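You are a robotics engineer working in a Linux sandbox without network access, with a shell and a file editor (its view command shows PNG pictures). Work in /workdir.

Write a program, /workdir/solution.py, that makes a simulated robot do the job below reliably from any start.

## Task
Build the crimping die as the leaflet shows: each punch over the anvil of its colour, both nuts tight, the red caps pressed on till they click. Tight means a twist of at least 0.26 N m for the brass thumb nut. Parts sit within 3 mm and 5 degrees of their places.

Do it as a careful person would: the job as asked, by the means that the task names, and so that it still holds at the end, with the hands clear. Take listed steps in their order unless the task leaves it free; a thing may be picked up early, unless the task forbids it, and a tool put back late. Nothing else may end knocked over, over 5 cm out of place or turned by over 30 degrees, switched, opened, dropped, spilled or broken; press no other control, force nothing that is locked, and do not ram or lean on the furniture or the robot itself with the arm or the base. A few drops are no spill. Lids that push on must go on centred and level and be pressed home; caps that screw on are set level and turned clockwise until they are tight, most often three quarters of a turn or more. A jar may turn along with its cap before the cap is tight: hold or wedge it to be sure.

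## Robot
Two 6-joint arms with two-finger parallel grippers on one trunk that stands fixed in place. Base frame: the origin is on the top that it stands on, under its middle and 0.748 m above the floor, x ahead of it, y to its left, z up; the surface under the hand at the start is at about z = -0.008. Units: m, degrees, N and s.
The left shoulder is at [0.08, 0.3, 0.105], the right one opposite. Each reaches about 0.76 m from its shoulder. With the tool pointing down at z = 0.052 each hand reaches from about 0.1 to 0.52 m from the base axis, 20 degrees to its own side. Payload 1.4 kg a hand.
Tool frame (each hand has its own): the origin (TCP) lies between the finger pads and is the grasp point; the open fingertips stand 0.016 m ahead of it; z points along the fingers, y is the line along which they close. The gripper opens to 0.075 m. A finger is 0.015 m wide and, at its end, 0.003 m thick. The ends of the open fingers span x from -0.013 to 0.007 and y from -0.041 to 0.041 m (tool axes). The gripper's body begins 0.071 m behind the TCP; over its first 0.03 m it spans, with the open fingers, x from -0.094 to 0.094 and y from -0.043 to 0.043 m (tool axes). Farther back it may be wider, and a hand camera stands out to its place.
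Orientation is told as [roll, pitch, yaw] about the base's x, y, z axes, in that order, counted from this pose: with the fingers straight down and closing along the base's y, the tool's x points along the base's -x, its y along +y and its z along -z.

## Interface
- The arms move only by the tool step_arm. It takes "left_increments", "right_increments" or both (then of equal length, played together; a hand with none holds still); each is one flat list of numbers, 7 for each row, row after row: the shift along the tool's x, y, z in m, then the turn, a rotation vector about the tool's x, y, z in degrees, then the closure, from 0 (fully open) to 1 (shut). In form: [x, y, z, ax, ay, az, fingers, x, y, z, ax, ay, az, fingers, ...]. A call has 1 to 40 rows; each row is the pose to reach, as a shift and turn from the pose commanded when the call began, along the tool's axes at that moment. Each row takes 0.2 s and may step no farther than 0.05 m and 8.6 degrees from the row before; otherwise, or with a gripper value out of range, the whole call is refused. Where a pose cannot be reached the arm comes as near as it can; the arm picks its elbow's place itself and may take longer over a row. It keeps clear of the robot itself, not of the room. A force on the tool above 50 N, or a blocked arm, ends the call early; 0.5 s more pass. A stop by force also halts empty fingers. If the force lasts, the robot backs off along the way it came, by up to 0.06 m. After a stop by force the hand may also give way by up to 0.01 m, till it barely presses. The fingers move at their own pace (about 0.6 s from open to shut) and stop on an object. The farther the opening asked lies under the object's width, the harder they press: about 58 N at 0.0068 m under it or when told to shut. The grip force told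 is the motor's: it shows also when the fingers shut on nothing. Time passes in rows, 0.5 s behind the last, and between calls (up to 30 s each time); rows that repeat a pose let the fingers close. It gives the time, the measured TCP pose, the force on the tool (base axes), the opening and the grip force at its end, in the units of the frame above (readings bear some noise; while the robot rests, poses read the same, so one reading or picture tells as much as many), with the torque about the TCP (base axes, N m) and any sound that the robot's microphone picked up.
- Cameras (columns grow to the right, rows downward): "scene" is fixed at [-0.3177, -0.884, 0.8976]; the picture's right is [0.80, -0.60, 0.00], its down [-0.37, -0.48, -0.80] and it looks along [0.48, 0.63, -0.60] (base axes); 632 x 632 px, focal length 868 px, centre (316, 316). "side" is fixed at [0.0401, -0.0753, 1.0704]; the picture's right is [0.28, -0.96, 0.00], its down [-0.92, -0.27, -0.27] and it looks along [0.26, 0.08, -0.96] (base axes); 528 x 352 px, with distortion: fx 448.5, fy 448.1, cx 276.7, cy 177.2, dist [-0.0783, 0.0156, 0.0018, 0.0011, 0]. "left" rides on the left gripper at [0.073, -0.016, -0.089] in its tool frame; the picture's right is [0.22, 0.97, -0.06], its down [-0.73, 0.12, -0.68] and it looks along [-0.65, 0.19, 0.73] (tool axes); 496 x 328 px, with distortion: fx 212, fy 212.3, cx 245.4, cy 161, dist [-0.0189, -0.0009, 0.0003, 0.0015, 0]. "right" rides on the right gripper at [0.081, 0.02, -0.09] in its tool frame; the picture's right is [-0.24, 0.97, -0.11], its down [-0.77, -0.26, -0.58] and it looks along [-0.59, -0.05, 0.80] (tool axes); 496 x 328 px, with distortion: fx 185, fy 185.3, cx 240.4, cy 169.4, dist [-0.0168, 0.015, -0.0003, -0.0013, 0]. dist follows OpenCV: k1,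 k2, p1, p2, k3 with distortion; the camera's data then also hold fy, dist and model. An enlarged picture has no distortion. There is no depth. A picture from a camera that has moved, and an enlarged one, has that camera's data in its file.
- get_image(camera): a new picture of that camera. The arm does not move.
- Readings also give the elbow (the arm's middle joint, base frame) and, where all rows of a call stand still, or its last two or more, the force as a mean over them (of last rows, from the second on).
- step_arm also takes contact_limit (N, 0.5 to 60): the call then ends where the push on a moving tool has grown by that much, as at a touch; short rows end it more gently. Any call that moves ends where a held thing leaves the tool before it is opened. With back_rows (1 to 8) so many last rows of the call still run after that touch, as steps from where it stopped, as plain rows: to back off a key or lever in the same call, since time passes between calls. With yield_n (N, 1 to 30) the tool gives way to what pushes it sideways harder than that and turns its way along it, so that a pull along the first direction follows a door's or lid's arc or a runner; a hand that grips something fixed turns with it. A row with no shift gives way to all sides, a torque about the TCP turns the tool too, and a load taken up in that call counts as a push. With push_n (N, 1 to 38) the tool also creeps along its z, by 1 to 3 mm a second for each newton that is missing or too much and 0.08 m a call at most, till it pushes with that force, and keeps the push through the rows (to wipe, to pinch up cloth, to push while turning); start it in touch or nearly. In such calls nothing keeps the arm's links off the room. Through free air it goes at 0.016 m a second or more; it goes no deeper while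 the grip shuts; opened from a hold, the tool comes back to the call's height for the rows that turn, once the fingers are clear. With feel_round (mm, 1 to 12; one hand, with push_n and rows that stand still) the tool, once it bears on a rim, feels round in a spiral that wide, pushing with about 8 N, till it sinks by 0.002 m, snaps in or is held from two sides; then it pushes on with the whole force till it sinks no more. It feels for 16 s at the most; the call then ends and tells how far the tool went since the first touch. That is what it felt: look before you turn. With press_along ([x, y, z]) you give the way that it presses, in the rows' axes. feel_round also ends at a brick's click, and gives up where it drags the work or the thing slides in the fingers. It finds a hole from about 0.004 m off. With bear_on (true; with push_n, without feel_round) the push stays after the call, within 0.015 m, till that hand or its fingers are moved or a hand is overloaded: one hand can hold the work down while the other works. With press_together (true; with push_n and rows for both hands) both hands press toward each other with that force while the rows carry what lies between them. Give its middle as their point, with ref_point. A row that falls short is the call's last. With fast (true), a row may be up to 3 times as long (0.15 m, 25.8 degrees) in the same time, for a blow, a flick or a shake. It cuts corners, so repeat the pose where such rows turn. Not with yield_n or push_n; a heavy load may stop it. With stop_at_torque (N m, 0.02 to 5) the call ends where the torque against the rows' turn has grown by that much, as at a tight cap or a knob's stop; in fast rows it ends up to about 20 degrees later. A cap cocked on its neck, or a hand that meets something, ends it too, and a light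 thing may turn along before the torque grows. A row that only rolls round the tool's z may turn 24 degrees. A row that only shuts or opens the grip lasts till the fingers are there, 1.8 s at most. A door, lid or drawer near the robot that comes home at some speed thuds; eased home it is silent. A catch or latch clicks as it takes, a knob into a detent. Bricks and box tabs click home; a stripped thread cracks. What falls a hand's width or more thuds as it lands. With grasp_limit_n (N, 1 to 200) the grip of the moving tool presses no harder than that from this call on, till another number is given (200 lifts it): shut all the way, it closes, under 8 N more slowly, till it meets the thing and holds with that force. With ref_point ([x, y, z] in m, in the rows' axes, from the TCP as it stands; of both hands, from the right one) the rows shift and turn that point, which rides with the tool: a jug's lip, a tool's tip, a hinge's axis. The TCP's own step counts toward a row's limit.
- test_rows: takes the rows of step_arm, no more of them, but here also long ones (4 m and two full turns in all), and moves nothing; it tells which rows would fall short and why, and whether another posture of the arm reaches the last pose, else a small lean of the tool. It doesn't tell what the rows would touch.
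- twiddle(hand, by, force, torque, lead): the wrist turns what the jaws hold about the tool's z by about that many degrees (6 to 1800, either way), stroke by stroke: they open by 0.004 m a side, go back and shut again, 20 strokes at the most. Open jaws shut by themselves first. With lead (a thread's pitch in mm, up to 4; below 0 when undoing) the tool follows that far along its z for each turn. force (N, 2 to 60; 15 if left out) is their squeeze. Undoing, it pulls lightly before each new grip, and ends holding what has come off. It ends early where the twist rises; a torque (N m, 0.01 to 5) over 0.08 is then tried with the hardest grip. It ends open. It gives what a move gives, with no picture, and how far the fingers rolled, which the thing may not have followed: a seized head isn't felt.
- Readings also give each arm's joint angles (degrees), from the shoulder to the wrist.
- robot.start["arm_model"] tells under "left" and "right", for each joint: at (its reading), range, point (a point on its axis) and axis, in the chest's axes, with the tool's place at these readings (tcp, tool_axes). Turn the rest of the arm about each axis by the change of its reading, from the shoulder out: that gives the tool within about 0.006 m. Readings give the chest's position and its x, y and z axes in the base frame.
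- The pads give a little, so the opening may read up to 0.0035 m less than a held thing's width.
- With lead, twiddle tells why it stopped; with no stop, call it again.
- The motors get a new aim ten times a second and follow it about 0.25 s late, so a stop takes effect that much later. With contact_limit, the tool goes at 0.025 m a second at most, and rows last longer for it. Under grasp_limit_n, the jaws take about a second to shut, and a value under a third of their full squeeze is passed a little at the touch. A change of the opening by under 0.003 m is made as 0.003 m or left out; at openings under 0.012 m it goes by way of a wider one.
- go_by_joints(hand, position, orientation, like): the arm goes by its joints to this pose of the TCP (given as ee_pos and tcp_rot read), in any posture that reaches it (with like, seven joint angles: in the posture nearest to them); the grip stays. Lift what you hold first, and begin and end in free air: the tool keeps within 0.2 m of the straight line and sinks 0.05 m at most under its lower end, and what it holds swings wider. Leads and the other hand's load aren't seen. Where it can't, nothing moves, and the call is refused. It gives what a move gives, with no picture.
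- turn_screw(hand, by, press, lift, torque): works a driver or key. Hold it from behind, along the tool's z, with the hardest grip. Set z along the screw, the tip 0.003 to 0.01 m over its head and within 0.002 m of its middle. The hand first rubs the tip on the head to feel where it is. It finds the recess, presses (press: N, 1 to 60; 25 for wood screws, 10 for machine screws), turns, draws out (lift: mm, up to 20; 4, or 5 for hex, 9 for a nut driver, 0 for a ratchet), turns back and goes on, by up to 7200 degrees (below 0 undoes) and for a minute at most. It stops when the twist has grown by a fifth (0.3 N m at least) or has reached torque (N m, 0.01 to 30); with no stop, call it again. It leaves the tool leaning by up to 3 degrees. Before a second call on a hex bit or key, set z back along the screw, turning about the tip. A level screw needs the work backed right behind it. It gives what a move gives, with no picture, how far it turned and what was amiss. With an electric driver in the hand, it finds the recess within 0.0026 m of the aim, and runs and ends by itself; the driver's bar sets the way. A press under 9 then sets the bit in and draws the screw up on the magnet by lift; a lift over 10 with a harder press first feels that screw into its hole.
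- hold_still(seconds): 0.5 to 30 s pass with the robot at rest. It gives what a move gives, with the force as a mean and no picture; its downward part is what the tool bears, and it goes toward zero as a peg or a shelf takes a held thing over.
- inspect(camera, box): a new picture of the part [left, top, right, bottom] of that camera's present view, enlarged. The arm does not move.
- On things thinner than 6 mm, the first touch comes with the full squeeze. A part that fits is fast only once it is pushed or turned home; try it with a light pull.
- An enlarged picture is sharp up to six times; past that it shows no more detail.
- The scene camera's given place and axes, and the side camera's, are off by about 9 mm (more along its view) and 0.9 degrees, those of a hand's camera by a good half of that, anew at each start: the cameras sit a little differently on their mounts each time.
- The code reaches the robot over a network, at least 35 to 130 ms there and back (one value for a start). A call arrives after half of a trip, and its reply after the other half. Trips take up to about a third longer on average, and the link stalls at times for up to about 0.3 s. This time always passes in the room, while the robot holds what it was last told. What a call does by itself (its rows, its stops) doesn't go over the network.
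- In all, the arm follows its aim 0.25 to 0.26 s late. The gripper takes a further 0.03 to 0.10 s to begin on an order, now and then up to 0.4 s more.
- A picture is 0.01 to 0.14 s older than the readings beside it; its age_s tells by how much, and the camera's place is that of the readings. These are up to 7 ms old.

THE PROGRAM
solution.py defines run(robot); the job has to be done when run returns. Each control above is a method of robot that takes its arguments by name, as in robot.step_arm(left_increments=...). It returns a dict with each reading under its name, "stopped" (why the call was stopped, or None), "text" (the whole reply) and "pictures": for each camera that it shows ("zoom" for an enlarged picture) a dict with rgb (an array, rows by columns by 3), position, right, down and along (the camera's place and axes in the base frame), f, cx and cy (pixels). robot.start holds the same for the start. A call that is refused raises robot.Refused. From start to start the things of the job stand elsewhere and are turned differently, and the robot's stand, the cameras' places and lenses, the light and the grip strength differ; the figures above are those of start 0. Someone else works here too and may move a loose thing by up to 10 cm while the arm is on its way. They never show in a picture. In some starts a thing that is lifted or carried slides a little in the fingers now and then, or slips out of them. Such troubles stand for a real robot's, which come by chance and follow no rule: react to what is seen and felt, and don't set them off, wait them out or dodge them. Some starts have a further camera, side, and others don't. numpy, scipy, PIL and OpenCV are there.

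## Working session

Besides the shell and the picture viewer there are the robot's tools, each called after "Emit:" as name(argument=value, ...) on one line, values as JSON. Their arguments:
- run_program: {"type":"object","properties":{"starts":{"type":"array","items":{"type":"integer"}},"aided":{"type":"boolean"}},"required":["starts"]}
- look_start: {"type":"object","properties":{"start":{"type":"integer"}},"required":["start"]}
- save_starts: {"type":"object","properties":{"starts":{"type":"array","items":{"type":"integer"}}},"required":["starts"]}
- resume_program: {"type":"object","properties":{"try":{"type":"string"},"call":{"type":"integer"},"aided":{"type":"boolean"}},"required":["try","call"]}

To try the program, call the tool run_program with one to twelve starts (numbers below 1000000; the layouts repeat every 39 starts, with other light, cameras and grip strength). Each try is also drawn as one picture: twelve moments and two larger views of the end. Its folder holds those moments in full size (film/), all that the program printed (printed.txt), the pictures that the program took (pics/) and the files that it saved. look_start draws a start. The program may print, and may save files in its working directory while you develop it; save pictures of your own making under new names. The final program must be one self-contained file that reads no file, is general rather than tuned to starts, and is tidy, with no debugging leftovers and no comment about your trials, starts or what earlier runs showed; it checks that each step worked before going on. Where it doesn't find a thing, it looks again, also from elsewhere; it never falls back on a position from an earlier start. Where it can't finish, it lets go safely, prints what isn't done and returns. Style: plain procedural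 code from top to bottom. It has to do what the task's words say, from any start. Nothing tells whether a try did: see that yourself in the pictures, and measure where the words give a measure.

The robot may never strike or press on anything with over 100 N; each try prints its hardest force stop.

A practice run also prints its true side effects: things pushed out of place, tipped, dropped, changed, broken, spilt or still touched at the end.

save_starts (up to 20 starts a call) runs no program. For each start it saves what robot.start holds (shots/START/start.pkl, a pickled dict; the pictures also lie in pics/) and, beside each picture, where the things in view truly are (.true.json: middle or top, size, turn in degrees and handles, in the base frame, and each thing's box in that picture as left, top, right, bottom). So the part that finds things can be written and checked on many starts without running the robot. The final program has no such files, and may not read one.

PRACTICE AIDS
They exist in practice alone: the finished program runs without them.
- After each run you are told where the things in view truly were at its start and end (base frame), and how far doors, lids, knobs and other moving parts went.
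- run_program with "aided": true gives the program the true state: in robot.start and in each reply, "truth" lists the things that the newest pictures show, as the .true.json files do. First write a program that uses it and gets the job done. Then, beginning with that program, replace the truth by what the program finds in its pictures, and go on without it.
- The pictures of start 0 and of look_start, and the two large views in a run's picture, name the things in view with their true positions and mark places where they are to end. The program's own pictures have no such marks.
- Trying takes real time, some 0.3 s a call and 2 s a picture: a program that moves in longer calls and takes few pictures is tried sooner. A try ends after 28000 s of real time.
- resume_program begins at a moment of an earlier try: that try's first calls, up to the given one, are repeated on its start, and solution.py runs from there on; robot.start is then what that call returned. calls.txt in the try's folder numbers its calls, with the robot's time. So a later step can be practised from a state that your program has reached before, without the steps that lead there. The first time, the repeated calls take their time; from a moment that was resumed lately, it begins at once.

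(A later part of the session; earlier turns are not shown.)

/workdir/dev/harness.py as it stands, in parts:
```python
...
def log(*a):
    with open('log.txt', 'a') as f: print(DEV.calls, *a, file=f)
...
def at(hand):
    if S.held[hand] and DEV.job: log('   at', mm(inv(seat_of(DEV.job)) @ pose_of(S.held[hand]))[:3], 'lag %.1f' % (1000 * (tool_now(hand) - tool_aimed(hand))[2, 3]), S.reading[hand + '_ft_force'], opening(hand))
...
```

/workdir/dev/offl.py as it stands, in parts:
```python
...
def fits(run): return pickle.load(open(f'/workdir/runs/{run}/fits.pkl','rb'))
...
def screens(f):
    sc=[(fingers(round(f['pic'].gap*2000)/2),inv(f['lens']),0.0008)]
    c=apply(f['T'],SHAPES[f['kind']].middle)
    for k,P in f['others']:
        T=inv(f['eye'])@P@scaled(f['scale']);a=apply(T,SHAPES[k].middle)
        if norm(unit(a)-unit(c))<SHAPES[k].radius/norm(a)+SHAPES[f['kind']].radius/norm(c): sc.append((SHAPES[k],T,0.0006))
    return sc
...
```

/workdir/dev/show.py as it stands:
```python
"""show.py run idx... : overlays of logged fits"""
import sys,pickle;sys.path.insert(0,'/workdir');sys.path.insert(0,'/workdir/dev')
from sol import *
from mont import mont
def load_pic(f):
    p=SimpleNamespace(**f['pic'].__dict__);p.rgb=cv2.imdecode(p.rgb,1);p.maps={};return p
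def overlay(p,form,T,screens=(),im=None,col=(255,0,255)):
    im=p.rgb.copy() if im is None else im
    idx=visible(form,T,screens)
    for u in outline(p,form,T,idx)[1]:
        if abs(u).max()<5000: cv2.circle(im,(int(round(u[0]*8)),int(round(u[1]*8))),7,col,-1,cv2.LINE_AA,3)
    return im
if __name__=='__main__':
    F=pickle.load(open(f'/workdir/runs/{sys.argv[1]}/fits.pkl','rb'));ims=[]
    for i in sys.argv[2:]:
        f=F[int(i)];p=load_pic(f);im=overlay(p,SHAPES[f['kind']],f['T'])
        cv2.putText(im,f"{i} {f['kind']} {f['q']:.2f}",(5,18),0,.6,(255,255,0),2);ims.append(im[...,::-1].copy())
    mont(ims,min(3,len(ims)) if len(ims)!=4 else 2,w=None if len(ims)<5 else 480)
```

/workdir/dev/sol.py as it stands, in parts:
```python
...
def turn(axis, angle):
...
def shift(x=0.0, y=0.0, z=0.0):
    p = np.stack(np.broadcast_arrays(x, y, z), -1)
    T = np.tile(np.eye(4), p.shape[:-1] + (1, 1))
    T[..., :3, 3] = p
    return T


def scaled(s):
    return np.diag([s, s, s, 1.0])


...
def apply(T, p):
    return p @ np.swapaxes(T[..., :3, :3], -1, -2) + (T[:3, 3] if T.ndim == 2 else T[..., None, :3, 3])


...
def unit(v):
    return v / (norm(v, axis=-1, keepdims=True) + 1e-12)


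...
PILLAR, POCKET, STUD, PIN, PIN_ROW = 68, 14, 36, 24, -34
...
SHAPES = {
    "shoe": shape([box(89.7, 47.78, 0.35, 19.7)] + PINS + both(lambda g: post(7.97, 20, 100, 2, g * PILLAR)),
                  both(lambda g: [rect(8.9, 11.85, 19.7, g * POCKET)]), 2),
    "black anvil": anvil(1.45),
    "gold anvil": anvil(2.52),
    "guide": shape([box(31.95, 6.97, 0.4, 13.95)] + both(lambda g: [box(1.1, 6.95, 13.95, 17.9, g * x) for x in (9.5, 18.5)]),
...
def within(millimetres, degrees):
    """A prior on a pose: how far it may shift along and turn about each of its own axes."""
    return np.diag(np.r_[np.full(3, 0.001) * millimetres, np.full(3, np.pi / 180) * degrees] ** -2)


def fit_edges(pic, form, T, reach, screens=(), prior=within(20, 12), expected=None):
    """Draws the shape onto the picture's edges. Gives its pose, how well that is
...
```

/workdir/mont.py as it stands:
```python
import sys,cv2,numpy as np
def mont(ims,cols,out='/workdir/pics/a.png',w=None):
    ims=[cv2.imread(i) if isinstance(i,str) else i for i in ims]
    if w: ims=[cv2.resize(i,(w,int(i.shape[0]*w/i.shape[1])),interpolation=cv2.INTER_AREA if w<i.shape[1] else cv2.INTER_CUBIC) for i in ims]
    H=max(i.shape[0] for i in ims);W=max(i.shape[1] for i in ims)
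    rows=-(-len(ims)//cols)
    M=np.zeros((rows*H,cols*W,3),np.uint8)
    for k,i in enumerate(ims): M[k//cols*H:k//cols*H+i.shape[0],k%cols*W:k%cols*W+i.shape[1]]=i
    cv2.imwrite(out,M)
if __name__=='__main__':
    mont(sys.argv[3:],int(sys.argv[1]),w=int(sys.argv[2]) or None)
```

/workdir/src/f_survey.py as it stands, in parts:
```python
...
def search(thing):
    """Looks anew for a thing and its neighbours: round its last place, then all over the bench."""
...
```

Emit:
run_program(starts=[3,4,8,24,25,26,55])

```text
start 3: the program ran to its end; ended at 1480 s after 1307 calls; force stops 0; side effects: none; picture: runs/053_start3/film.png
truly, at the start (base frame, m): die shoe middle [0.224, -0.073, 0.045], turned -148.0 degrees; black anvil middle [0.317, 0.291, 0.013], turned 56.0 degrees; black punch middle [0.405, 0.014, 0.017], turned -73.0 degrees; gold anvil middle [0.353, 0.074, 0.013], turned 50.0 degrees; gold punch middle [0.273, -0.271, 0.017], turned -174.0 degrees; white terminal guide middle [0.258, 0.423, 0.006], turned -139.0 degrees; stop collar middle [0.302, 0.192, 0.006], turned 169.0 degrees; green die spring middle [0.308, 0.062, 0.014], turned -85.0 degrees; stop collar middle [0.371, 0.297, 0.006], turned 172.0 degrees; green die spring middle [0.475, 0.408, 0.014], turned -33.0 degrees; blue punch plate middle [0.463, 0.09, 0.018], turned 89.0 degrees; clamp bridge middle [0.432, -0.396, 0.011], turned 119.0 degrees; brass thumb nut middle [0.24, 0.076, 0.006], turned -109.0 degrees; red pillar cap middle [0.524, -0.288, 0.005], turned -72.0 degrees; brass thumb nut middle [0.168, 0.113, 0.006], turned -14.0 degrees; red pillar cap middle [0.151, -0.248, 0.005], turned 141.0 degrees
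truly, at the end (base frame, m): die shoe middle [0.224, -0.073, 0.045], turned -149.0 degrees; black anvil middle [0.235, -0.066, 0.024], turned 32.0 degrees; black punch middle [0.235, -0.066, 0.071], turned 31.0 degrees; gold anvil middle [0.212, -0.08, 0.024], turned 31.0 degrees; gold punch middle [0.213, -0.08, 0.071], turned -148.0 degrees; white terminal guide middle [0.207, -0.046, 0.025], turned 32.0 degrees; stop collar middle [0.17, -0.106, 0.025], turned 111.0 degrees; green die spring middle [0.278, -0.04, 0.049], turned -138.0 degrees; stop collar middle [0.278, -0.04, 0.025], turned 117.0 degrees; green die spring middle [0.17, -0.107, 0.049], turned -118.0 degrees; blue punch plate middle [0.224, -0.073, 0.084], turned 31.0 degrees; clamp bridge middle [0.224, -0.073, 0.093], turned -148.0 degrees; brass thumb nut middle [0.253, -0.056, 0.105], turned 68.0 degrees; red pillar cap middle [0.278, -0.04, 0.09], turned -32.0 degrees; brass thumb nut middle [0.195, -0.091, 0.105], turned -7.0 degrees; red pillar cap middle [0.17, -0.106, 0.09], turned -6.0 degrees
The die is built.

start 4: the program ran to its end; ended at 1244 s after 988 calls; force stops 0; side effects: none; picture: runs/053_start4/film.png
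truly, at the start (base frame, m): die shoe middle [0.223, 0.025, 0.042], turned -76.0 degrees; black anvil middle [0.162, 0.413, 0.007], turned 60.0 degrees; black punch middle [0.289, -0.187, 0.011], turned -80.0 degrees; gold anvil middle [0.138, -0.063, 0.007], turned -11.0 degrees; gold punch middle [0.323, -0.058, 0.011], turned 40.0 degrees; white terminal guide middle [0.047, -0.153, 0.0], turned 175.0 degrees; stop collar middle [0.111, 0.047, 0.0], turned -165.0 degrees; green die spring middle [0.195, 0.207, 0.008], turned -156.0 degrees; stop collar middle [0.216, -0.337, 0.0], turned -72.0 degrees; green die spring middle [0.351, 0.184, 0.008], turned -45.0 degrees; blue punch plate middle [0.377, 0.009, 0.012], turned -81.0 degrees; clamp bridge middle [0.386, 0.413, 0.005], turned 165.0 degrees; brass thumb nut middle [0.36, -0.292, 0.0], turned -20.0 degrees; red pillar cap middle [0.078, 0.098, -0.002], turned 32.0 degrees; brass thumb nut middle [0.186, -0.183, 0.0], turned 19.0 degrees; red pillar cap middle [0.295, 0.314, -0.002], turned 177.0 degrees
truly, at the end (base frame, m): die shoe middle [0.223, 0.025, 0.042], turned -76.0 degrees; black punch middle [0.22, 0.039, 0.071], turned -76.0 degrees; gold anvil middle [0.227, 0.011, 0.019], turned -76.0 degrees; white terminal guide middle [0.189, 0.016, 0.02], turned -76.0 degrees; stop collar middle [0.206, 0.092, 0.02], turned -75.0 degrees; green die spring middle [0.24, -0.043, 0.047], turned 152.0 degrees; stop collar middle [0.24, -0.043, 0.02], turned -89.0 degrees; green die spring middle [0.206, 0.093, 0.047], turned -73.0 degrees; blue punch plate middle [0.223, 0.024, 0.086], turned -76.0 degrees; clamp bridge middle [0.222, 0.025, 0.095], turned 104.0 degrees; brass thumb nut middle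 [0.214, 0.06, 0.109], turned 171.0 degrees; red pillar cap middle [0.206, 0.093, 0.092], turned 11.0 degrees; brass thumb nut middle [0.232, -0.011, 0.109], turned -14.0 degrees; red pillar cap middle [0.24, -0.043, 0.092], turned 119.0 degrees; wooden punch block middle [0.387, -0.169, 0.01], turned -80.0 degrees
The die is built.

start 8: the program ran to its end; ended at 1258 s after 901 calls; force stops 0; side effects: none; picture: runs/053_start8/film.png
truly, at the start (base frame, m): die shoe middle [0.334, -0.002, 0.041], turned 2.0 degrees; black anvil middle [0.436, 0.441, 0.007], turned -19.0 degrees; black punch middle [0.197, 0.001, 0.011], turned 83.0 degrees; gold anvil middle [0.391, -0.106, 0.007], turned -106.0 degrees; gold punch middle [0.323, -0.108, 0.011], turned 58.0 degrees; white terminal guide middle [0.206, 0.115, 0.0], turned 77.0 degrees; stop collar middle [0.225, -0.094, 0.0], turned 155.0 degrees; green die spring middle [0.181, 0.236, 0.008], turned -172.0 degrees; stop collar middle [0.284, -0.179, 0.0], turned 91.0 degrees; green die spring middle [0.411, 0.078, 0.008], turned 73.0 degrees; blue punch plate middle [0.463, 0.109, 0.012], turned -87.0 degrees; clamp bridge middle [0.352, 0.383, 0.005], turned 58.0 degrees; brass thumb nut middle [0.443, -0.091, 0.0], turned 42.0 degrees; red pillar cap middle [0.265, 0.29, -0.002], turned -111.0 degrees; brass thumb nut middle [0.235, -0.186, 0.0], turned 121.0 degrees; red pillar cap middle [0.332, 0.2, -0.002], turned 0.0 degrees
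truly, at the end (base frame, m): die shoe middle [0.334, -0.002, 0.041], turned 2.0 degrees; black anvil middle [0.32, -0.002, 0.019], turned -178.0 degrees; black punch middle [0.32, -0.003, 0.069], turned 2.0 degrees; gold anvil middle [0.348, -0.001, 0.019], turned -178.0 degrees; gold punch middle [0.348, -0.002, 0.069], turned 2.0 degrees; white terminal guide middle [0.335, -0.036, 0.02], turned 2.0 degrees; stop collar middle [0.403, 0.0, 0.02], turned -71.0 degrees; green die spring middle [0.266, -0.005, 0.046], turned 116.0 degrees; green die spring middle [0.403, 0.0, 0.046], turned 126.0 degrees; blue punch plate middle [0.334, -0.002, 0.084], turned 1.0 degrees; clamp bridge middle [0.334, -0.003, 0.093], turned 1.0 degrees; brass thumb nut middle [0.37, -0.001, 0.106], turned -32.0 degrees; red pillar cap middle [0.266, -0.004, 0.09], turned 85.0 degrees; brass thumb nut middle [0.298, -0.003, 0.106], turned -122.0 degrees; red pillar cap middle [0.402, 0.0, 0.09], turned 9.0 degrees; wooden punch block middle [0.436, -0.266, 0.01], turned -129.0 degrees
The die is built.

start 24: the program ran to its end; ended at 1278 s after 1030 calls; force stops 0; side effects: none; picture: runs/053_start24/film.png
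truly, at the start (base frame, m): die shoe middle [0.205, -0.024, 0.048], turned -23.0 degrees; black anvil middle [0.338, 0.435, 0.015], turned 140.0 degrees; black punch middle [0.277, -0.133, 0.019], turned 173.0 degrees; gold anvil middle [0.278, 0.072, 0.015], turned 49.0 degrees; gold punch middle [0.393, -0.267, 0.019], turned 22.0 degrees; white terminal guide middle [0.244, 0.262, 0.008], turned 144.0 degrees; stop collar middle [0.257, -0.182, 0.008], turned 26.0 degrees; green die spring middle [0.303, 0.161, 0.016], turned -62.0 degrees; stop collar middle [0.373, 0.548, 0.008], turned 7.0 degrees; green die spring middle [0.2, 0.483, 0.016], turned -111.0 degrees; blue punch plate middle [0.411, 0.153, 0.02], turned 65.0 degrees; clamp bridge middle [0.492, 0.117, 0.013], turned -82.0 degrees; brass thumb nut middle [0.385, -0.141, 0.008], turned 39.0 degrees; red pillar cap middle [0.295, -0.249, 0.006], turned -16.0 degrees; brass thumb nut middle [0.41, 0.455, 0.008], turned -98.0 degrees; red pillar cap middle [0.492, 0.007, 0.006], turned -174.0 degrees
truly, at the end (base frame, m): die shoe middle [0.206, -0.027, 0.048], turned -23.0 degrees; black anvil middle [0.194, -0.022, 0.027], turned -23.0 degrees; black punch middle [0.194, -0.023, 0.075], turned -23.0 degrees; gold anvil middle [0.219, -0.032, 0.027], turned 157.0 degrees; gold punch middle [0.218, -0.033, 0.075], turned -23.0 degrees; white terminal guide middle [0.193, -0.057, 0.028], turned -23.0 degrees; stop collar middle [0.266, -0.053, 0.028], turned -16.0 degrees; green die spring middle [0.265, -0.054, 0.053], turned -79.0 degrees; stop collar middle [0.146, -0.002, 0.028], turned -99.0 degrees; blue punch plate middle [0.206, -0.028, 0.089], turned -23.0 degrees; clamp bridge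 middle [0.206, -0.028, 0.098], turned -24.0 degrees; brass thumb nut middle [0.238, -0.042, 0.11], turned -50.0 degrees; brass thumb nut middle [0.174, -0.014, 0.11], turned 129.0 degrees; red pillar cap middle [0.266, -0.053, 0.095], turned -173.0 degrees
The die is built.

start 25: the program ran to its end; ended at 1273 s after 1031 calls; force stops 0; side effects: none; picture: runs/053_start25/film.png
truly, at the start (base frame, m): die shoe middle [0.322, -0.1, 0.045], turned -90.0 degrees; black anvil middle [0.277, 0.066, 0.01], turned -27.0 degrees; black punch middle [0.438, -0.37, 0.015], turned 28.0 degrees; gold anvil middle [0.115, -0.022, 0.01], turned -91.0 degrees; gold punch middle [0.373, -0.276, 0.015], turned 50.0 degrees; white terminal guide middle [0.276, 0.126, 0.003], turned 160.0 degrees; stop collar middle [0.25, -0.305, 0.003], turned -140.0 degrees; green die spring middle [0.347, 0.285, 0.011], turned 7.0 degrees; stop collar middle [0.175, -0.102, 0.003], turned -127.0 degrees; green die spring middle [0.229, 0.335, 0.011], turned -144.0 degrees; blue punch plate middle [0.438, -0.014, 0.016], turned 89.0 degrees; clamp bridge middle [0.218, -0.479, 0.008], turned -33.0 degrees; brass thumb nut middle [0.219, -0.196, 0.003], turned 150.0 degrees; red pillar cap middle [0.213, 0.009, 0.001], turned 162.0 degrees; brass thumb nut middle [0.338, -0.387, 0.003], turned 156.0 degrees; red pillar cap middle [0.369, 0.21, 0.001], turned -94.0 degrees
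truly, at the end (base frame, m): die shoe middle [0.322, -0.1, 0.045], turned -90.0 degrees; gold anvil middle [0.323, -0.114, 0.023], turned -90.0 degrees; gold punch middle [0.322, -0.114, 0.074], turned 89.0 degrees; white terminal guide middle [0.288, -0.101, 0.024], turned 90.0 degrees; stop collar middle [0.322, -0.031, 0.024], turned 161.0 degrees; green die spring middle [0.322, -0.03, 0.05], turned -58.0 degrees; stop collar middle [0.322, -0.169, 0.024], turned -83.0 degrees; green die spring middle [0.322, -0.17, 0.05], turned -100.0 degrees; blue punch plate middle [0.322, -0.1, 0.089], turned 89.0 degrees; clamp bridge middle [0.323, -0.1, 0.098], turned 89.0 degrees; brass thumb nut middle [0.322, -0.136, 0.111], turned -120.0 degrees; red pillar cap middle [0.322, -0.031, 0.095], turned 177.0 degrees; brass thumb nut middle [0.323, -0.063, 0.111], turned 171.0 degrees; red pillar cap middle [0.322, -0.169, 0.095], turned -131.0 degrees; wooden punch block middle [0.469, -0.271, 0.013], turned -108.0 degrees
The die is built.

start 26: the program ran to its end; ended at 1239 s after 940 calls; force stops 0; side effects: none; picture: runs/053_start26/film.png
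truly, at the start (base frame, m): die shoe middle [0.15, 0.153, 0.043], turned -133.0 degrees; black anvil middle [0.217, -0.036, 0.011], turned 52.0 degrees; black punch middle [0.497, -0.159, 0.015], turned 4.0 degrees; gold anvil middle [0.264, 0.293, 0.011], turned 132.0 degrees; gold punch middle [0.264, -0.067, 0.015], turned -127.0 degrees; white terminal guide middle [0.135, 0.439, 0.004], turned -174.0 degrees; stop collar middle [0.378, 0.434, 0.004], turned -9.0 degrees; green die spring middle [0.325, 0.288, 0.012], turned 126.0 degrees; stop collar middle [0.376, 0.52, 0.004], turned -36.0 degrees; green die spring middle [0.282, 0.416, 0.012], turned 123.0 degrees; blue punch plate middle [0.415, 0.144, 0.015], turned -61.0 degrees; clamp bridge middle [0.305, 0.019, 0.009], turned 17.0 degrees; brass thumb nut middle [0.193, -0.12, 0.004], turned -57.0 degrees; red pillar cap middle [0.319, 0.099, 0.002], turned 125.0 degrees; brass thumb nut middle [0.265, -0.145, 0.004], turned -40.0 degrees; red pillar cap middle [0.17, -0.233, 0.002], turned -28.0 degrees
truly, at the end (base frame, m): die shoe middle [0.15, 0.153, 0.043], turned -133.0 degrees; black anvil middle [0.16, 0.163, 0.022], turned 47.0 degrees; gold anvil middle [0.141, 0.144, 0.022], turned 47.0 degrees; gold punch middle [0.142, 0.143, 0.069], turned -134.0 degrees; white terminal guide middle [0.127, 0.175, 0.023], turned 47.0 degrees; stop collar middle [0.106, 0.106, 0.023], turned -87.0 degrees; green die spring middle [0.195, 0.2, 0.047], turned 101.0 degrees; stop collar middle [0.194, 0.2, 0.023], turned -91.0 degrees; green die spring middle [0.106, 0.106, 0.047], turned 25.0 degrees; blue punch plate middle [0.15, 0.153, 0.083], turned -134.0 degrees; clamp bridge middle [0.15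, 0.153, 0.091], turned -133.0 degrees; brass thumb nut middle [0.174, 0.177, 0.103], turned 8.0 degrees; red pillar cap middle [0.194, 0.199, 0.089], turned -155.0 degrees; brass thumb nut middle [0.127, 0.128, 0.103], turned -167.0 degrees; red pillar cap middle [0.107, 0.106, 0.089], turned -174.0 degrees
The die is built.

start 55: the program ran to its end; ended at 1282 s after 965 calls; force stops 0; side effects: none; picture: runs/053_start55/film.png
truly, at the start (base frame, m): die shoe middle [0.206, -0.04, 0.047], turned 96.0 degrees; black anvil middle [0.112, 0.026, 0.013], turned -142.0 degrees; black punch middle [0.207, -0.25, 0.017], turned 23.0 degrees; gold anvil middle [0.254, 0.29, 0.013], turned -6.0 degrees; gold punch middle [0.267, -0.243, 0.017], turned 72.0 degrees; white terminal guide middle [-0.032, -0.219, 0.005], turned 77.0 degrees; stop collar middle [0.292, 0.136, 0.006], turned -134.0 degrees; green die spring middle [0.354, 0.153, 0.014], turned -170.0 degrees; stop collar middle [0.314, -0.351, 0.006], turned -7.0 degrees; green die spring middle [0.148, 0.248, 0.014], turned -81.0 degrees; blue punch plate middle [0.332, -0.015, 0.018], turned -59.0 degrees; clamp bridge middle [-0.038, 0.137, 0.011], turned 100.0 degrees; brass thumb nut middle [0.233, -0.195, 0.005], turned -61.0 degrees; red pillar cap middle [0.133, -0.411, 0.003], turned -102.0 degrees; brass thumb nut middle [0.25, 0.195, 0.005], turned 117.0 degrees; red pillar cap middle [0.126, -0.034, 0.003], turned -113.0 degrees
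truly, at the end (base frame, m): die shoe middle [0.206, -0.04, 0.047], turned 96.0 degrees; black anvil middle [0.207, -0.054, 0.025], turned -84.0 degrees; black punch middle [0.207, -0.054, 0.076], turned 95.0 degrees; gold anvil middle [0.204, -0.026, 0.025], turned -84.0 degrees; gold punch middle [0.204, -0.026, 0.076], turned 96.0 degrees; white terminal guide middle [0.24, -0.036, 0.026], turned 96.0 degrees; stop collar middle [0.199, 0.029, 0.026], turned 138.0 degrees; green die spring middle [0.213, -0.108, 0.052], turned 155.0 degrees; stop collar middle [0.213, -0.108, 0.026], turned -2.0 degrees; green die spring middle [0.198, 0.029, 0.052], turned -78.0 degrees; blue punch plate middle [0.206, -0.04, 0.09], turned -85.0 degrees; clamp bridge middle [0.206, -0.04, 0.099], turned 95.0 degrees; brass thumb nut middle [0.209, -0.076, 0.112], turned -119.0 degrees; red pillar cap middle [0.213, -0.108, 0.096], turned 178.0 degrees; brass thumb nut middle [0.202, -0.004, 0.112], turned -55.0 degrees; red pillar cap middle [0.199, 0.028, 0.096], turned -106.0 degrees
The die is built.
```

```bash
cd /workdir; cat dev/brief.sh; dev/brief.sh 053 "FAILED [^fa]|SEARCH|SETDOWN|END|REFUSED|TEXT step_arm [^s]|left the|thud|missing ..." 130 22
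```

```text
#!/bin/bash
for d in /workdir/runs/$1*; do echo "== $(basename $d)"; grep -E "${2:-FAILED|SEARCH|SETDOWN|END|REFUSED|TEXT|missing ...}" $d/log.txt | grep -v -E "torque grew|heard: snap$" | cut -c1-${3:-170} | head -${4:-25}; done
== 053_start24
574   FAILED enter
877   TEXT step_arm stopped in row 1 (right hand): the held thing left the tool; the commanded pose is now the measured one
923   TEXT step_arm stopped in row 1 (right hand): the held thing left the tool; the commanded pose is now the measured one
935   FAILED take
937 SEARCH cap(284,-251,-83)
1030 END 15 2198 58 1278
== 053_start25
855   FAILED sight_die
855 SEARCH die
878   FAILED sight_die
878 SEARCH die
915   FAILED sight_die
915 SEARCH die
952   FAILED sight_die
952 SEARCH die
959   FAILED hover
959   FAILED insert
959 SETDOWN
974 SEARCH cap(299,149,-119)
1031 END 15 1925 68 1273
== 053_start26
940 END 15 2234 63 1239
== 053_start3
242 FOUND ['block(447,-171,96) 0.97', 'nut(157,111,59) 0.96', 'black punch(394,12,107) 0.94', 'cap(139,-249,12) 0.92', 'nut(230,76
755   FAILED take
756 SEARCH nut(157,111,-15)
917   FAILED seated
918 SEARCH nut(185,-91,-148)
953 SETDOWN
960   FAILED looks_bare
960   FAILED set_down
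960 SETDOWN
967   FAILED looks_bare
974   FAILED looks_bare
989 SEARCH nut(362,-189,104 tilt 101)
1021 SETDOWN
1035 SEARCH nut(320,-150,30 tilt 89)
1067 SETDOWN
1075   FAILED looks_bare
1075   FAILED set_down
1075 SETDOWN
1082   FAILED looks_bare
1097 SEARCH nut(380,-29,149 tilt 11)
1307 END 15 2020 96 1480
== 053_start4
304   TEXT step_arm right hand out of reach, approached as far as the arm can: row 1 (row 1: the arm would meet the robot's body; 
305   FAILED take
307 SEARCH guide(51,-151,175)
857   FAILED measure_held
864   FAILED measure_held
868   FAILED measure_held
872   FAILED measure_held
876   FAILED measure_held
883   FAILED measure_held
883   FAILED insert
883 SETDOWN
899 SEARCH cap(160,170,-15)
988 END 15 1695 61 1244
== 053_start55
309 SETDOWN
965 END 15 2320 61 1282
== 053_start8
901 END 15 2082 57 1258
```

View /workdir/runs/053_start24/film.png

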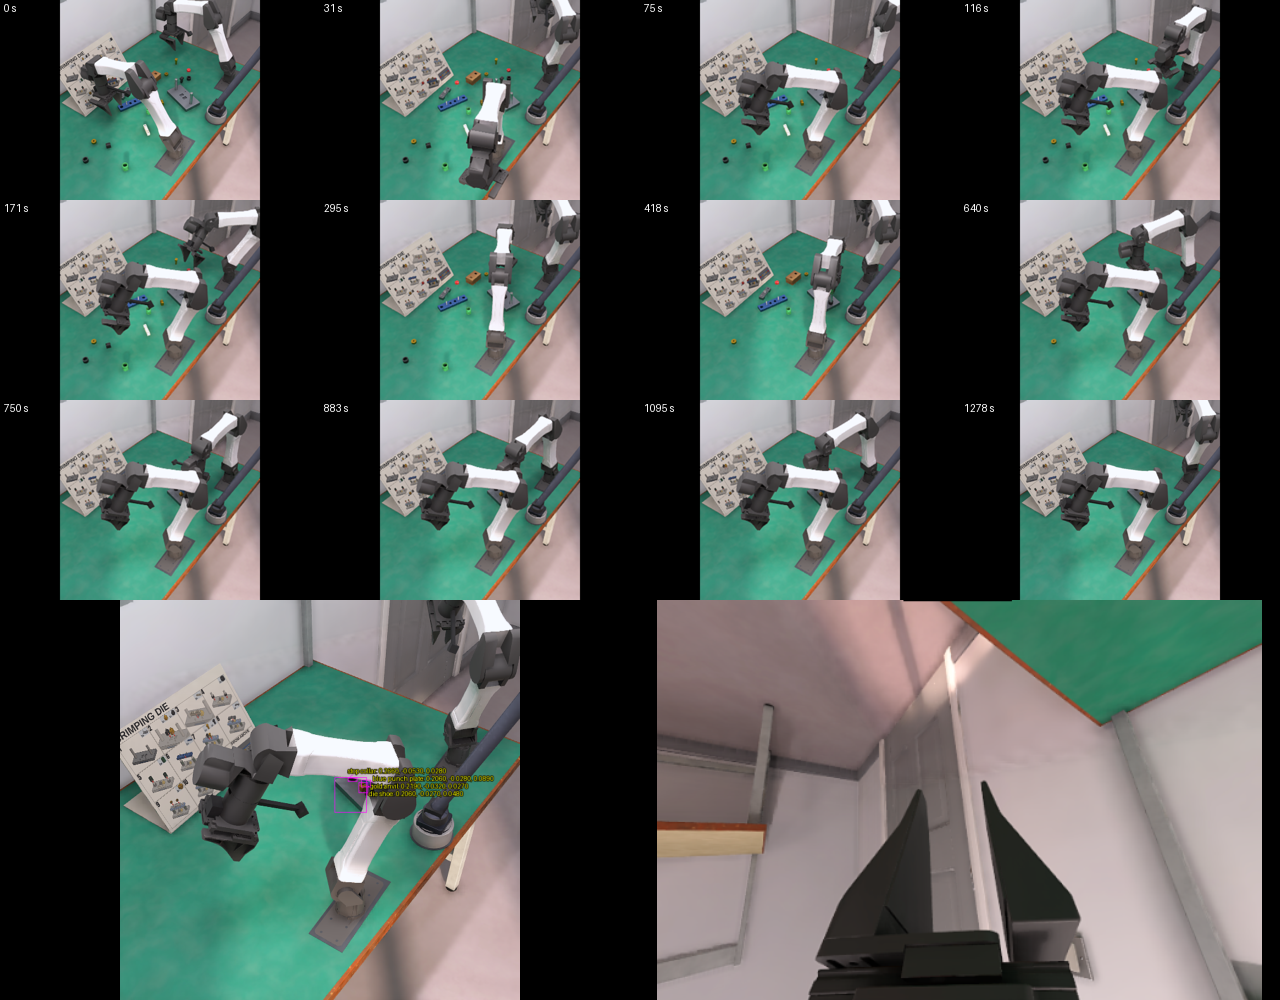

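```bash
cd /workdir; L() { awk -v a=$2 -v b=$3 '$1>=a && $1<=b' runs/053_start$1/log.txt | sed -E 's/ +/ /g' | cut -c1-140; }; echo 24; L 24 868 882; L 24 912 926; echo 25; L 25 842 880 | grep -v "fit#.* shoe q 0.[0-3]" | head -30; echo 3; L 3 888 990 | head -70
```

```text
24
868 twist 0.46 0.48 0.0225
869 twist 0.46 0.35 0.0227
870 twist 0.41 0.34 0.0227
871 twist 0.18 0.05 0.0223
872 twist 0.16 0.07 0.0221
873 twist 0.20 0.15 0.022
874 twist 0.25 0.20 0.022
875 twist 0.30 0.24 0.022
876 twist 0.37 0.23 0.022
877 TEXT step_arm stopped in row 1 (right hand): the held thing left the tool; the commanded pose is now the measured one
878 FAILED follow
912 twist 0.58 0.43 0.0223
913 twist 0.55 0.41 0.0225
914 twist 0.48 0.45 0.0227
915 twist 0.50 0.34 0.0227
916 twist 0.29 0.22 0.0227
917 twist 0.17 0.07 0.0221
918 twist 0.15 0.03 0.022
919 twist 0.26 0.21 0.022
920 twist 0.29 0.22 0.022
921 twist 0.37 0.29 0.022
922 twist 0.28 0.22 0.0218
923 TEXT step_arm stopped in row 1 (right hand): the held thing left the tool; the commanded pose is now the measured one
924 FAILED follow
25
844 fit#135 cap q 0.90 shown 1.00 [ 0.57 0.32 -0. 0.16 0.19 2.9 ]
846 fit#136 cap q 0.95 shown 1.00 [-0.01 0.37 0.17 0.15 0.23 0.8 ]
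852 fit#137 cap held q 0.94 shown 0.76 [-0.06 0.52 0.39 0.16 0.09 0.01]
853 width 0.0233 58.5
855 FAILED sight_die
855 SEARCH die
876 die shoe(317,-103,-90)
878 FAILED sight_die
878 SEARCH die
3
892 fit#114 nut held q 0.72 shown 0.67 [ 0.04 0.76 -0.01 -0.05 -0.02 -0.05]
893 width 0.0213 60.2
895 fit#115 shoe q 0.97 shown 0.38 [ 0.28 -0.21 0.3 -0.09 -0.08 -0.17]
896 fit#116 nut held q 0.70 shown 0.68 [ 0.04 -0.26 0.35 0.26 0.15 -0. ]
897 at [-0.15 -1.25 13.4 ] lag -6.0 [1.8, -1.5, 0.1] 0.0213
898 fit#117 nut held q 0.71 shown 0.68 [ 0.04 0.05 -0.05 0.06 0.05 -0.04]
899 fit#118 shoe q 0.98 shown 0.38 [ 0.11 0.48 0.08 0.02 -0.24 -0.01]
899 plate q 0.91 [ 0.19 0.47 1.99 -2.57 -0.39 -0.26]
900 fit#119 plate q 0.92 shown 0.07 [ 0.15 0.09 0.72 -0.16 0.01 -0. ]
901 at [-0.58 0.04 13.4 ] lag -4.1 [-0.9, 0.6, -0.1] 0.0213
902 at [ 0.24 1.28 15.38] lag -0.6 [0.2, 0.1, 1.1] 0.0213
903 at [1.32 0.3 4.73] lag -0.8 [3.3, -5.9, 3.5] 0.0213
904 at [0.88 0.31 4.34] lag -1.2 [-0.2, 1.8, -0.4] 0.0213
907 fit#120 nut q 0.17 shown 0.92 [-0.6 1.52 -0.85 -2.4 -0.43 -0.55]
909 fit#121 shoe q 0.96 shown 0.19 [-1.93 -0.67 0.19 -0.21 0.35 -0.01]
910 fit#122 shoe q 0.95 shown 0.19 [-0.04 0.11 0.18 -0.21 0.15 0.07]
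910 plate q 0.97 [-0.18 0.24 0.13 1.22 0.03 -0.22]
911 fit#123 plate q 0.71 shown 0.04 [-0.08 -0.08 -0.26 -0.28 0.02 0. ]
912 fit#124 nut q 0.11 shown 1.00 [-1.1 0.19 1.02 -0.69 -0.09 0.1 ]
914 fit#125 shoe q 0.95 shown 0.44 [ 0.18 0.43 -0.04 0.08 -0.08 0.21]
915 fit#126 shoe q 0.97 shown 0.46 [ 0.08 0.09 0.11 -0.11 0.04 -0.01]
915 plate q 0.99 [-0.26 0.26 -0.87 -0.45 0.15 -0.19]
916 fit#127 plate q 0.98 shown 0.16 [ 0.05 0.17 -0.12 0.32 0.03 -0.03]
917 fit#128 nut q 0.10 shown 1.00 [-0.49 1.23 0.72 -0.59 0. 0.02]
917 FAILED seated
918 SEARCH nut(185,-91,-148)
942 FOUND ['nut(273,-240,37 tilt 179) 0.95'] missing []
942 JOB nut(273,-240,37 tilt 179) right cost 4.0 width 22.3 lean 32 [ 2. 30. 105. 71. 13. -21.]
944 fit#129 nut q 0.70 shown 1.00 [-1.58 -1.38 -0.24 0.24 0.18 -0.24]
946 fit#130 nut q 0.74 shown 1.00 [ 0.17 -0.31 -0.33 0.17 -0.01 -0.56]
952 fit#131 nut held q 0.67 shown 0.76 [ 0.01 0.36 -0.5 0.23 0.02 -0.01]
953 width 0.0216 59.9
953 SETDOWN
960 FAILED looks_bare
960 FAILED set_down
960 SETDOWN
967 FAILED looks_bare
974 FAILED looks_bare
983 fit#132 nut held q 0.79 shown 0.76 [ 0.15 -0.13 -1.36 0.29 -0.14 -0.07]
989 SEARCH nut(362,-189,104 tilt 101)
```

```bash
cd /workdir; cat > dev/pz.py <<'E'
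import glob,re,numpy as np,sys
R=[]
for d in sorted(sum([glob.glob(f'/workdir/runs/{a}*') for a in sys.argv[1:]],[])):
    L=open(d+'/log.txt').read().split('\n')
    nums=lambda l:[float(x) for x in re.findall(r'-?\d+\.?\d*(?:e[-+]?\d+)?',l.split('[')[1])]
    job=''
    for i,l in enumerate(L):
        if ' JOB ' in l: job=l.split('JOB ')[1].split('(')[0]
        if re.match(r'\d+\s+plate q',l) and 'plate q' in L[i+1]:
            R.append((d[-14:],int(l.split()[0]),job,'held' in L[i-2],nums(L[i-1]),nums(l),nums(L[i+1])))
for held in (True,False):
    r=[x for x in R if x[3]==held]
    s=np.array([x[4] for x in r]);a=np.array([x[5] for x in r]);b=np.array([x[6] for x in r])
    print(held,len(r));print(' shoe',s.mean(0).round(2),s.std(0).round(2));print(' plate',a.mean(0).round(2),a.std(0).round(2));print(' fine',b.mean(0).round(2),b.std(0).round(2))
    print(' z pct',np.percentile(a[:,2]+b[:,2],[0,2,10,50,90,98,100]).round(2), 'with shoe',np.percentile(s[:,2]+a[:,2]+b[:,2],[0,2,10,50,90,98,100]).round(2))
    print(' rock hist',np.histogram(a[:,3]+b[:,3],np.arange(-3.5,3.6,1))[0])
for x in R:
    if abs(x[5][2]+x[6][2])>1.3 and x[3]: print(x)
E
python3 dev/pz.py 041 053; sed -n '/^def within/,$p' src/c_vision.py
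```

```text
True 65
 shoe [-0.04 -0.02  0.19 -0.01 -0.    0.01] [0.35 0.38 0.34 0.06 0.09 0.09]
 plate [-0.12 -0.01  0.01 -0.03  0.   -0.09] [0.4  0.31 0.7  0.91 0.2  0.21]
 fine [ 0.01 -0.05  0.21 -0.04 -0.    0.  ] [0.23 0.13 0.39 0.28 0.11 0.06]
 z pct [-1.32 -1.13 -0.86  0.3   1.11  1.69  2.71] with shoe [-1.34 -1.05 -0.64  0.38  1.25  1.93  2.79]
 rock hist [ 1  2 12 35 12  3  0]
False 33
 shoe [-0.01  0.02 -0.05 -0.05 -0.01 -0.  ] [0.06 0.07 0.27 0.07 0.12 0.02]
 plate [-0.03 -0.02 -0.41  0.23  0.02 -0.23] [0.31 0.22 0.55 1.32 0.18 0.17]
 fine [ 0.04 -0.01  0.08 -0.06  0.04 -0.02] [0.19 0.12 0.3  0.39 0.09 0.04]
 z pct [-1.13 -1.09 -0.84 -0.47  0.63  1.03  1.19] with shoe [-1.21 -1.18 -1.11 -0.55  0.63  1.16  1.51]
 rock hist [ 2  4  4  6 11  6  0]
('ns/041_start21', 570, 'bridge', True, [-0.1, -0.18, 0.41, 0.12, 0.05, 0.01], [0.22, 0.14, -1.3, -1.42, -0.24, -0.14], [-0.06, 0.09, -0.02, 0.04, -0.03, -0.02])
('ns/053_start24', 655, 'nut', True, [-0.61, 0.03, 0.39, -0.11, 0.11, 0.01], [-0.54, 0.07, 1.09, -1.61, 0.24, -0.12], [-0.08, 0.1, 0.45, 0.3, -0.05, -0.04])
('ns/053_start25', 544, 'bridge', True, [0.07, 0.01, 0.53, 0.13, 0.05, -0.01], [0.65, -0.85, 1.26, -0.09, -0.0, -0.12], [0.06, -0.15, 0.13, -0.36, 0.03, 0.06])
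('ns/053_start25', 695, 'nut', True, [-0.07, -0.11, -0.09, 0.04, -0.04, -0.01], [-0.05, -0.43, 0.67, -0.3, -0.26, -0.48], [0.37, 0.06, 0.8, 0.1, 0.43, 0.05])
('uns/053_start3', 799, 'nut', True, [0.02, 0.1, -0.05, -0.11, 0.04, 0.07], [0.47, -0.85, 1.94, -0.03, -0.04, 0.0], [0.11, -0.06, -0.19, -0.42, -0.18, -0.01])
('uns/053_start3', 899, 'nut', True, [0.11, 0.48, 0.08, 0.02, -0.24, -0.01], [0.19, 0.47, 1.99, -2.57, -0.39, -0.26], [0.15, 0.09, 0.72, -0.16, 0.01, -0.0])
def within(millimetres, degrees):
    """A prior on a pose: how far it may shift along and turn about each of its own axes."""
    return np.diag(np.r_[np.full(3, 0.001) * millimetres, np.full(3, np.pi / 180) * degrees] ** -2)


def fit_edges(pic, form, T, reach, screens=(), prior=within(20, 12), expected=None):
    """Draws the shape onto the picture's edges. Gives its pose, how well that is
    pinned down (info) and the share of its edges that were found (quality)."""
    start = T if expected is None else expected
    for n, r in enumerate([r for r in reach * 0.75 ** np.arange(12) if r > 2.5] + [2.5] * 3):
        if n % 2 == 0:
            idx = visible(form, T, screens)
        P, u, normal, length = outline(pic, form, T, idx)
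        length = np.minimum(length / 8, 1) * inside(pic, u)
        if np.count_nonzero(length) < 12:
            return SimpleNamespace(T=start, info=prior, quality=0.0, shown=0.0)
        offset, weight = edge_offsets(pic, u, normal, r)
        G = np.c_[normal, -(normal * P[:, :2]).sum(1) / P[:, 2]] * pic.f / P[:, 2:] @ T[:3, :3]
        J, drift, step = np.c_[G, np.cross(form.points[idx], G)], vec(inv(start) @ T), np.zeros(6)
        for _ in range(4):
            w = length * weight / (1 + ((offset - J @ step) / (0.35 * r)) ** 2) ** 2
            info = (J.T * w) @ J + prior
            step = np.linalg.solve(info, (J.T * w) @ offset - prior @ drift)
        T = T @ unvec(step)
    found = (length * weight * (abs(offset - J @ step) < 1.2)).sum()
    return SimpleNamespace(T=T, info=info, quality=found / length.sum(), length=length @ P[:, 2] / pic.f,
                           shown=np.count_nonzero(length) / max(len(visible(form, T)), 1))


def pose_of(thing):
    for hand in SIDE:
        if S.held[hand] is thing:
            return tool_now(hand) @ S.in_hand[hand]
    return thing.pose


def corners_of(thing):
    return apply(pose_of(thing), np.vstack(SHAPES[thing.kind].corners) * S.scale)


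def middle_of(thing):
    return apply(pose_of(thing), SHAPES[thing.kind].middle * S.scale)


def screens_for(pic, thing):
    """The fingers and those other things that may stand before this one."""
    view = inv(eye(pic))
    target, screens = apply(view, middle_of(thing)), [finger_screen(pic)]
    for other in S.things:
        at = apply(view, middle_of(other))
        span = SHAPES[other.kind].radius / norm(at) + SHAPES[thing.kind].radius / norm(target)
        if other is not thing and norm(unit(at) - unit(target)) < span:
            screens.append((SHAPES[other.kind], view @ pose_of(other) @ scaled(S.scale), 0.0006))
    return screens


def fit_thing(pic, thing, doubt, prior):
    """Fits a thing within doubt of where it is believed to be; the fit gets its pose in the world."""
    form, screens = SHAPES[thing.kind], screens_for(pic, thing)
    expected = inv(eye(pic)) @ pose_of(thing) @ scaled(S.scale)
    per_metre = pic.f / norm(apply(expected, form.middle))
    level = int(np.clip(np.log2(per_metre * 0.0008), 0, 3))
    T = slide_search(pic, form, expected, doubt * per_metre, level, screens)[1] if doubt else expected
    fit = fit_edges(pic, form, T, 4 + 0.0008 * per_metre, screens, prior, expected)
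    fit.pose, fit.pic = eye(pic) @ fit.T @ scaled(1 / S.scale), pic
    return fit


def look_at(hand, thing, doubt, prior):
    pic = picture_of(hand, corners_of(thing), doubt + 0.003)
    if pic is None:
        return SimpleNamespace(quality=0.0, shown=0.0)
    return fit_thing(pic, thing, doubt, prior)
```

```bash
cd /workdir; grep -h CAL runs/053_start{3,4,8,24,25,26,55}/log.txt | sed -E 's/.*\] ([01]\.[0-9]+).*/\1/' | tr '\n' ' '; cat > dev/pz2.py <<'E'
from offl import *
import re
nums=lambda l:[float(x) for x in re.findall(r'-?\d+\.?\d*(?:e[-+]?\d+)?',l.split('[')[1].split(']')[0])]
R=[]
for d in sorted(sum([glob.glob(f'/workdir/runs/{a}*') for a in sys.argv[1:]],[])):
    L=open(d+'/log.txt').read().split('\n'); F=fits(d.split('/')[-1])
    for i,l in enumerate(L):
        if ' JOB ' in l: job=l.split('JOB ')[1].split('(')[0]
        if re.match(r'\d+\s+plate q',l) and 'plate q' in L[i+1] and 'held' in L[i-2]:
            j=i+2
            while ' at ' in L[j]: j+=1
            if 'fit#' not in L[j] or job not in L[j]: continue
            n=int(re.search(r'fit#(\d+)',L[i+1])[1]); f,s=F[n],F[n-1]; sc=f['scale']
            P=f['eye']@f['T']@scaled(1/sc); Sh=s['eye']@s['T']@scaled(1/sc)
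            h=F[n-2]; H=h['eye']@h['T']
            x=(inv(Sh)@H)[0,3]; x={'nut':STUD*np.sign(x),'bridge':0,'black punch':-POCKET,'gold punch':POCKET}[job]
            m=np.array([x,0,16 if 'punch' in job else 42])*sc/1000
            dev=(apply(inv(Sh)@P,m)-m-[0,0,0.072*sc])*1000
            ray=apply(inv(Sh),f['eye'][:3,3])-apply(inv(Sh)@P,m); ray/=ray[2]
            R.append((job,dev,ray,np.array(nums(L[j-1])),j-i-5,d[-14:],l.split()[0]))
pickle.dump(R,open('/tmp/pz2.pkl','wb'))
for k in ('punch','bridge','nut'):
    r=[x for x in R if k in x[0]]
    dev=np.array([x[1] for x in r]);ray=np.array([x[2] for x in r]);at=np.array([x[3] for x in r])
    print(k,len(r),'dev',dev.mean(0),dev.std(0),'at',at.mean(0),at.std(0),'tan',norm(ray[:,:2],axis=1).mean().round(2))
    al=(at[:,:2]*unit(ray[:,:2])).sum(1)
    print('  at z vs dev z',np.polyfit(dev[:,2],at[:,2],1),'along vs dev z',np.polyfit(dev[:,2],al,1),al.std().round(2))
    for g in (0,0.5,1): print('  g',g,'rms',np.sqrt(((at+g*(dev[:,2:]+0.3)*ray)[:,:2]**2).sum(1).mean()).round(2),end='')
    print('  shoe only',np.sqrt(((at+dev)[:,:2]**2).sum(1).mean()).round(2))
E
cd dev; python3 pz2.py 041 053
```

```text
0.928 1.034 1.0 0.961 1.018 0.94 1.009 punch 24 dev [-0.13 -0.12  0.37] [0.71 0.33 0.6 ] at [ 0.06  0.1  -0.66] [0.73 0.51 0.8 ] tan 0.68
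  at z vs dev z [-0.73 -0.39] along vs dev z [-0.62 -0.11] 0.7
  g 0 rms 0.9  g 0.5 rms 0.76  g 1 rms 0.73  shoe only 0.73
bridge 12 dev [-0.08  0.02  0.1 ] [0.31 0.61 0.86] at [ 0.01 -0.01 -0.5 ] [0.61 0.48 0.72] tan 0.8
  at z vs dev z [-0.77 -0.43] along vs dev z [0.23 0.22] 0.53
  g 0 rms 0.77  g 0.5 rms 0.98  g 1 rms 1.28  shoe only 1.08
nut 25 dev [-0.03 -0.02  0.27] [0.32 0.8  0.89] at [0.16 0.08 5.37] [0.73 0.64 1.15] tan 0.69
  at z vs dev z [-0.82  5.59] along vs dev z [-0.12  0.04] 0.62
  g 0 rms 0.99  g 0.5 rms 1.04  g 1 rms 1.2  shoe only 1.1
```

```bash
cd /workdir; cat > dev/pz3.py <<'E'
from offl import *
import re
nums=lambda l:[float(x) for x in re.findall(r'-?\d+\.?\d*(?:e[-+]?\d+)?',l.split('[')[1].split(']')[0])]
def refit(f,pic,sc_,P,prior):
    T=inv(f['eye'])@P@scaled(f['scale']); pm=pic.f/norm(apply(T,SHAPES['plate'].middle))
    r=fit_edges(pic,SHAPES['plate'],T,4+0.0008*pm,sc_,prior,T); r.pose=f['eye']@r.T@scaled(1/f['scale']); return r
V={'old':((71.2,72.8),[0.6,0.4,1],[1,.4,.4],0.2),'z.3':((71.65,),[0.6,0.4,.3],[1,.2,.4],[.2,.2,.1]),'z.1':((71.65,),[0.6,0.4,.1],[1,.1,.4],[.2,.2,.05]),'z.03':((71.65,),[0.6,0.4,.03],[1,.03,.4],[.2,.2,.02])}
R=[]
for d in sorted(sum([glob.glob(f'/workdir/runs/{a}*') for a in sys.argv[1:]],[])):
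    L=open(d+'/log.txt').read().split('\n'); F=fits(d.split('/')[-1])
    for i,l in enumerate(L):
        if ' JOB ' in l: job=l.split('JOB ')[1].split('(')[0]
        if re.match(r'\d+\s+plate q',l) and 'plate q' in L[i+1] and 'held' in L[i-2]:
            j=i+2
            while ' at ' in L[j]: j+=1
            if 'fit#' not in L[j] or job not in L[j]: continue
            n=int(re.search(r'fit#(\d+)',L[i+1])[1]); f,s=F[n],F[n-1]; sc=f['scale']
            P=f['eye']@f['T']@scaled(1/sc); Sh=s['eye']@s['T']@scaled(1/sc)
            h=F[n-2]; H=h['eye']@h['T']
            x=(inv(Sh)@H)[0,3]; x={'nut':STUD*np.sign(x),'bridge':0,'black punch':-POCKET,'gold punch':POCKET}[job]
            m=np.array([x,0,16 if 'punch' in job else 42])*sc/1000
            true=apply(inv(Sh)@P,m)*1000+nums(L[j-1])
            p1,p2=load_pic(s),load_pic(f); s1=screens(dict(f,pic=s['pic'],eye=s['eye'],T=inv(s['eye'])@P@scaled(sc))); s2=screens(f)
            out={}
            for name,(zs,a,b,c) in V.items():
                r=max((refit(s,p1,s1,Sh@shift(z=z*sc/1000)@turn(0,k),within(np.array(a),np.array(b))) for z in zs for k in np.radians([-1.5,0,1.5])),key=lambda r:r.quality)
                r2=refit(f,p2,s2,r.pose,inv(inv(r.info)+inv(within(np.array(c),0.03))))
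                out[name]=np.r_[true-apply(inv(Sh)@r2.pose,m)*1000,r2.quality]
            R.append((job,out))
for k in ('punch','bridge','nut'):
    for name in V:
        e=np.array([o[name] for j,o in R if k in j]); print(k,name,len(e),'rms xy %.2f max %.2f'%(np.sqrt((e[:,:2]**2).sum(1).mean()),norm(e[:,:2],axis=1).max()),'z %.2f +- %.2f'%(e[:,2].mean(),e[:,2].std()),'q %.2f'%e[:,3].mean())
E
cd dev; time python3 pz3.py 039 041 053
```

```text
punch old 36 rms xy 0.92 max 1.86 z -0.61 +- 0.73 q 0.83
punch z.3 36 rms xy 0.85 max 1.74 z -0.36 +- 0.72 q 0.83
punch z.1 36 rms xy 0.78 max 1.62 z 0.14 +- 0.70 q 0.73
punch z.03 36 rms xy 0.76 max 1.56 z 0.17 +- 0.67 q 0.74
bridge old 18 rms xy 0.84 max 1.40 z -0.51 +- 0.72 q 0.95
bridge z.3 18 rms xy 0.90 max 1.40 z -0.22 +- 0.31 q 0.93
bridge z.1 18 rms xy 0.90 max 1.49 z -0.04 +- 0.35 q 0.91
bridge z.03 18 rms xy 0.90 max 1.25 z -0.01 +- 0.37 q 0.91
nut old 37 rms xy 1.01 max 2.54 z 5.48 +- 1.11 q 0.82
nut z.3 37 rms xy 1.15 max 3.33 z 5.92 +- 0.91 q 0.80
nut z.1 37 rms xy 1.16 max 3.38 z 6.03 +- 0.88 q 0.77
nut z.03 37 rms xy 1.14 max 3.39 z 6.05 +- 0.87 q 0.77
real	0m47.280s
user	0m46.024s
sys	0m0.281s
```

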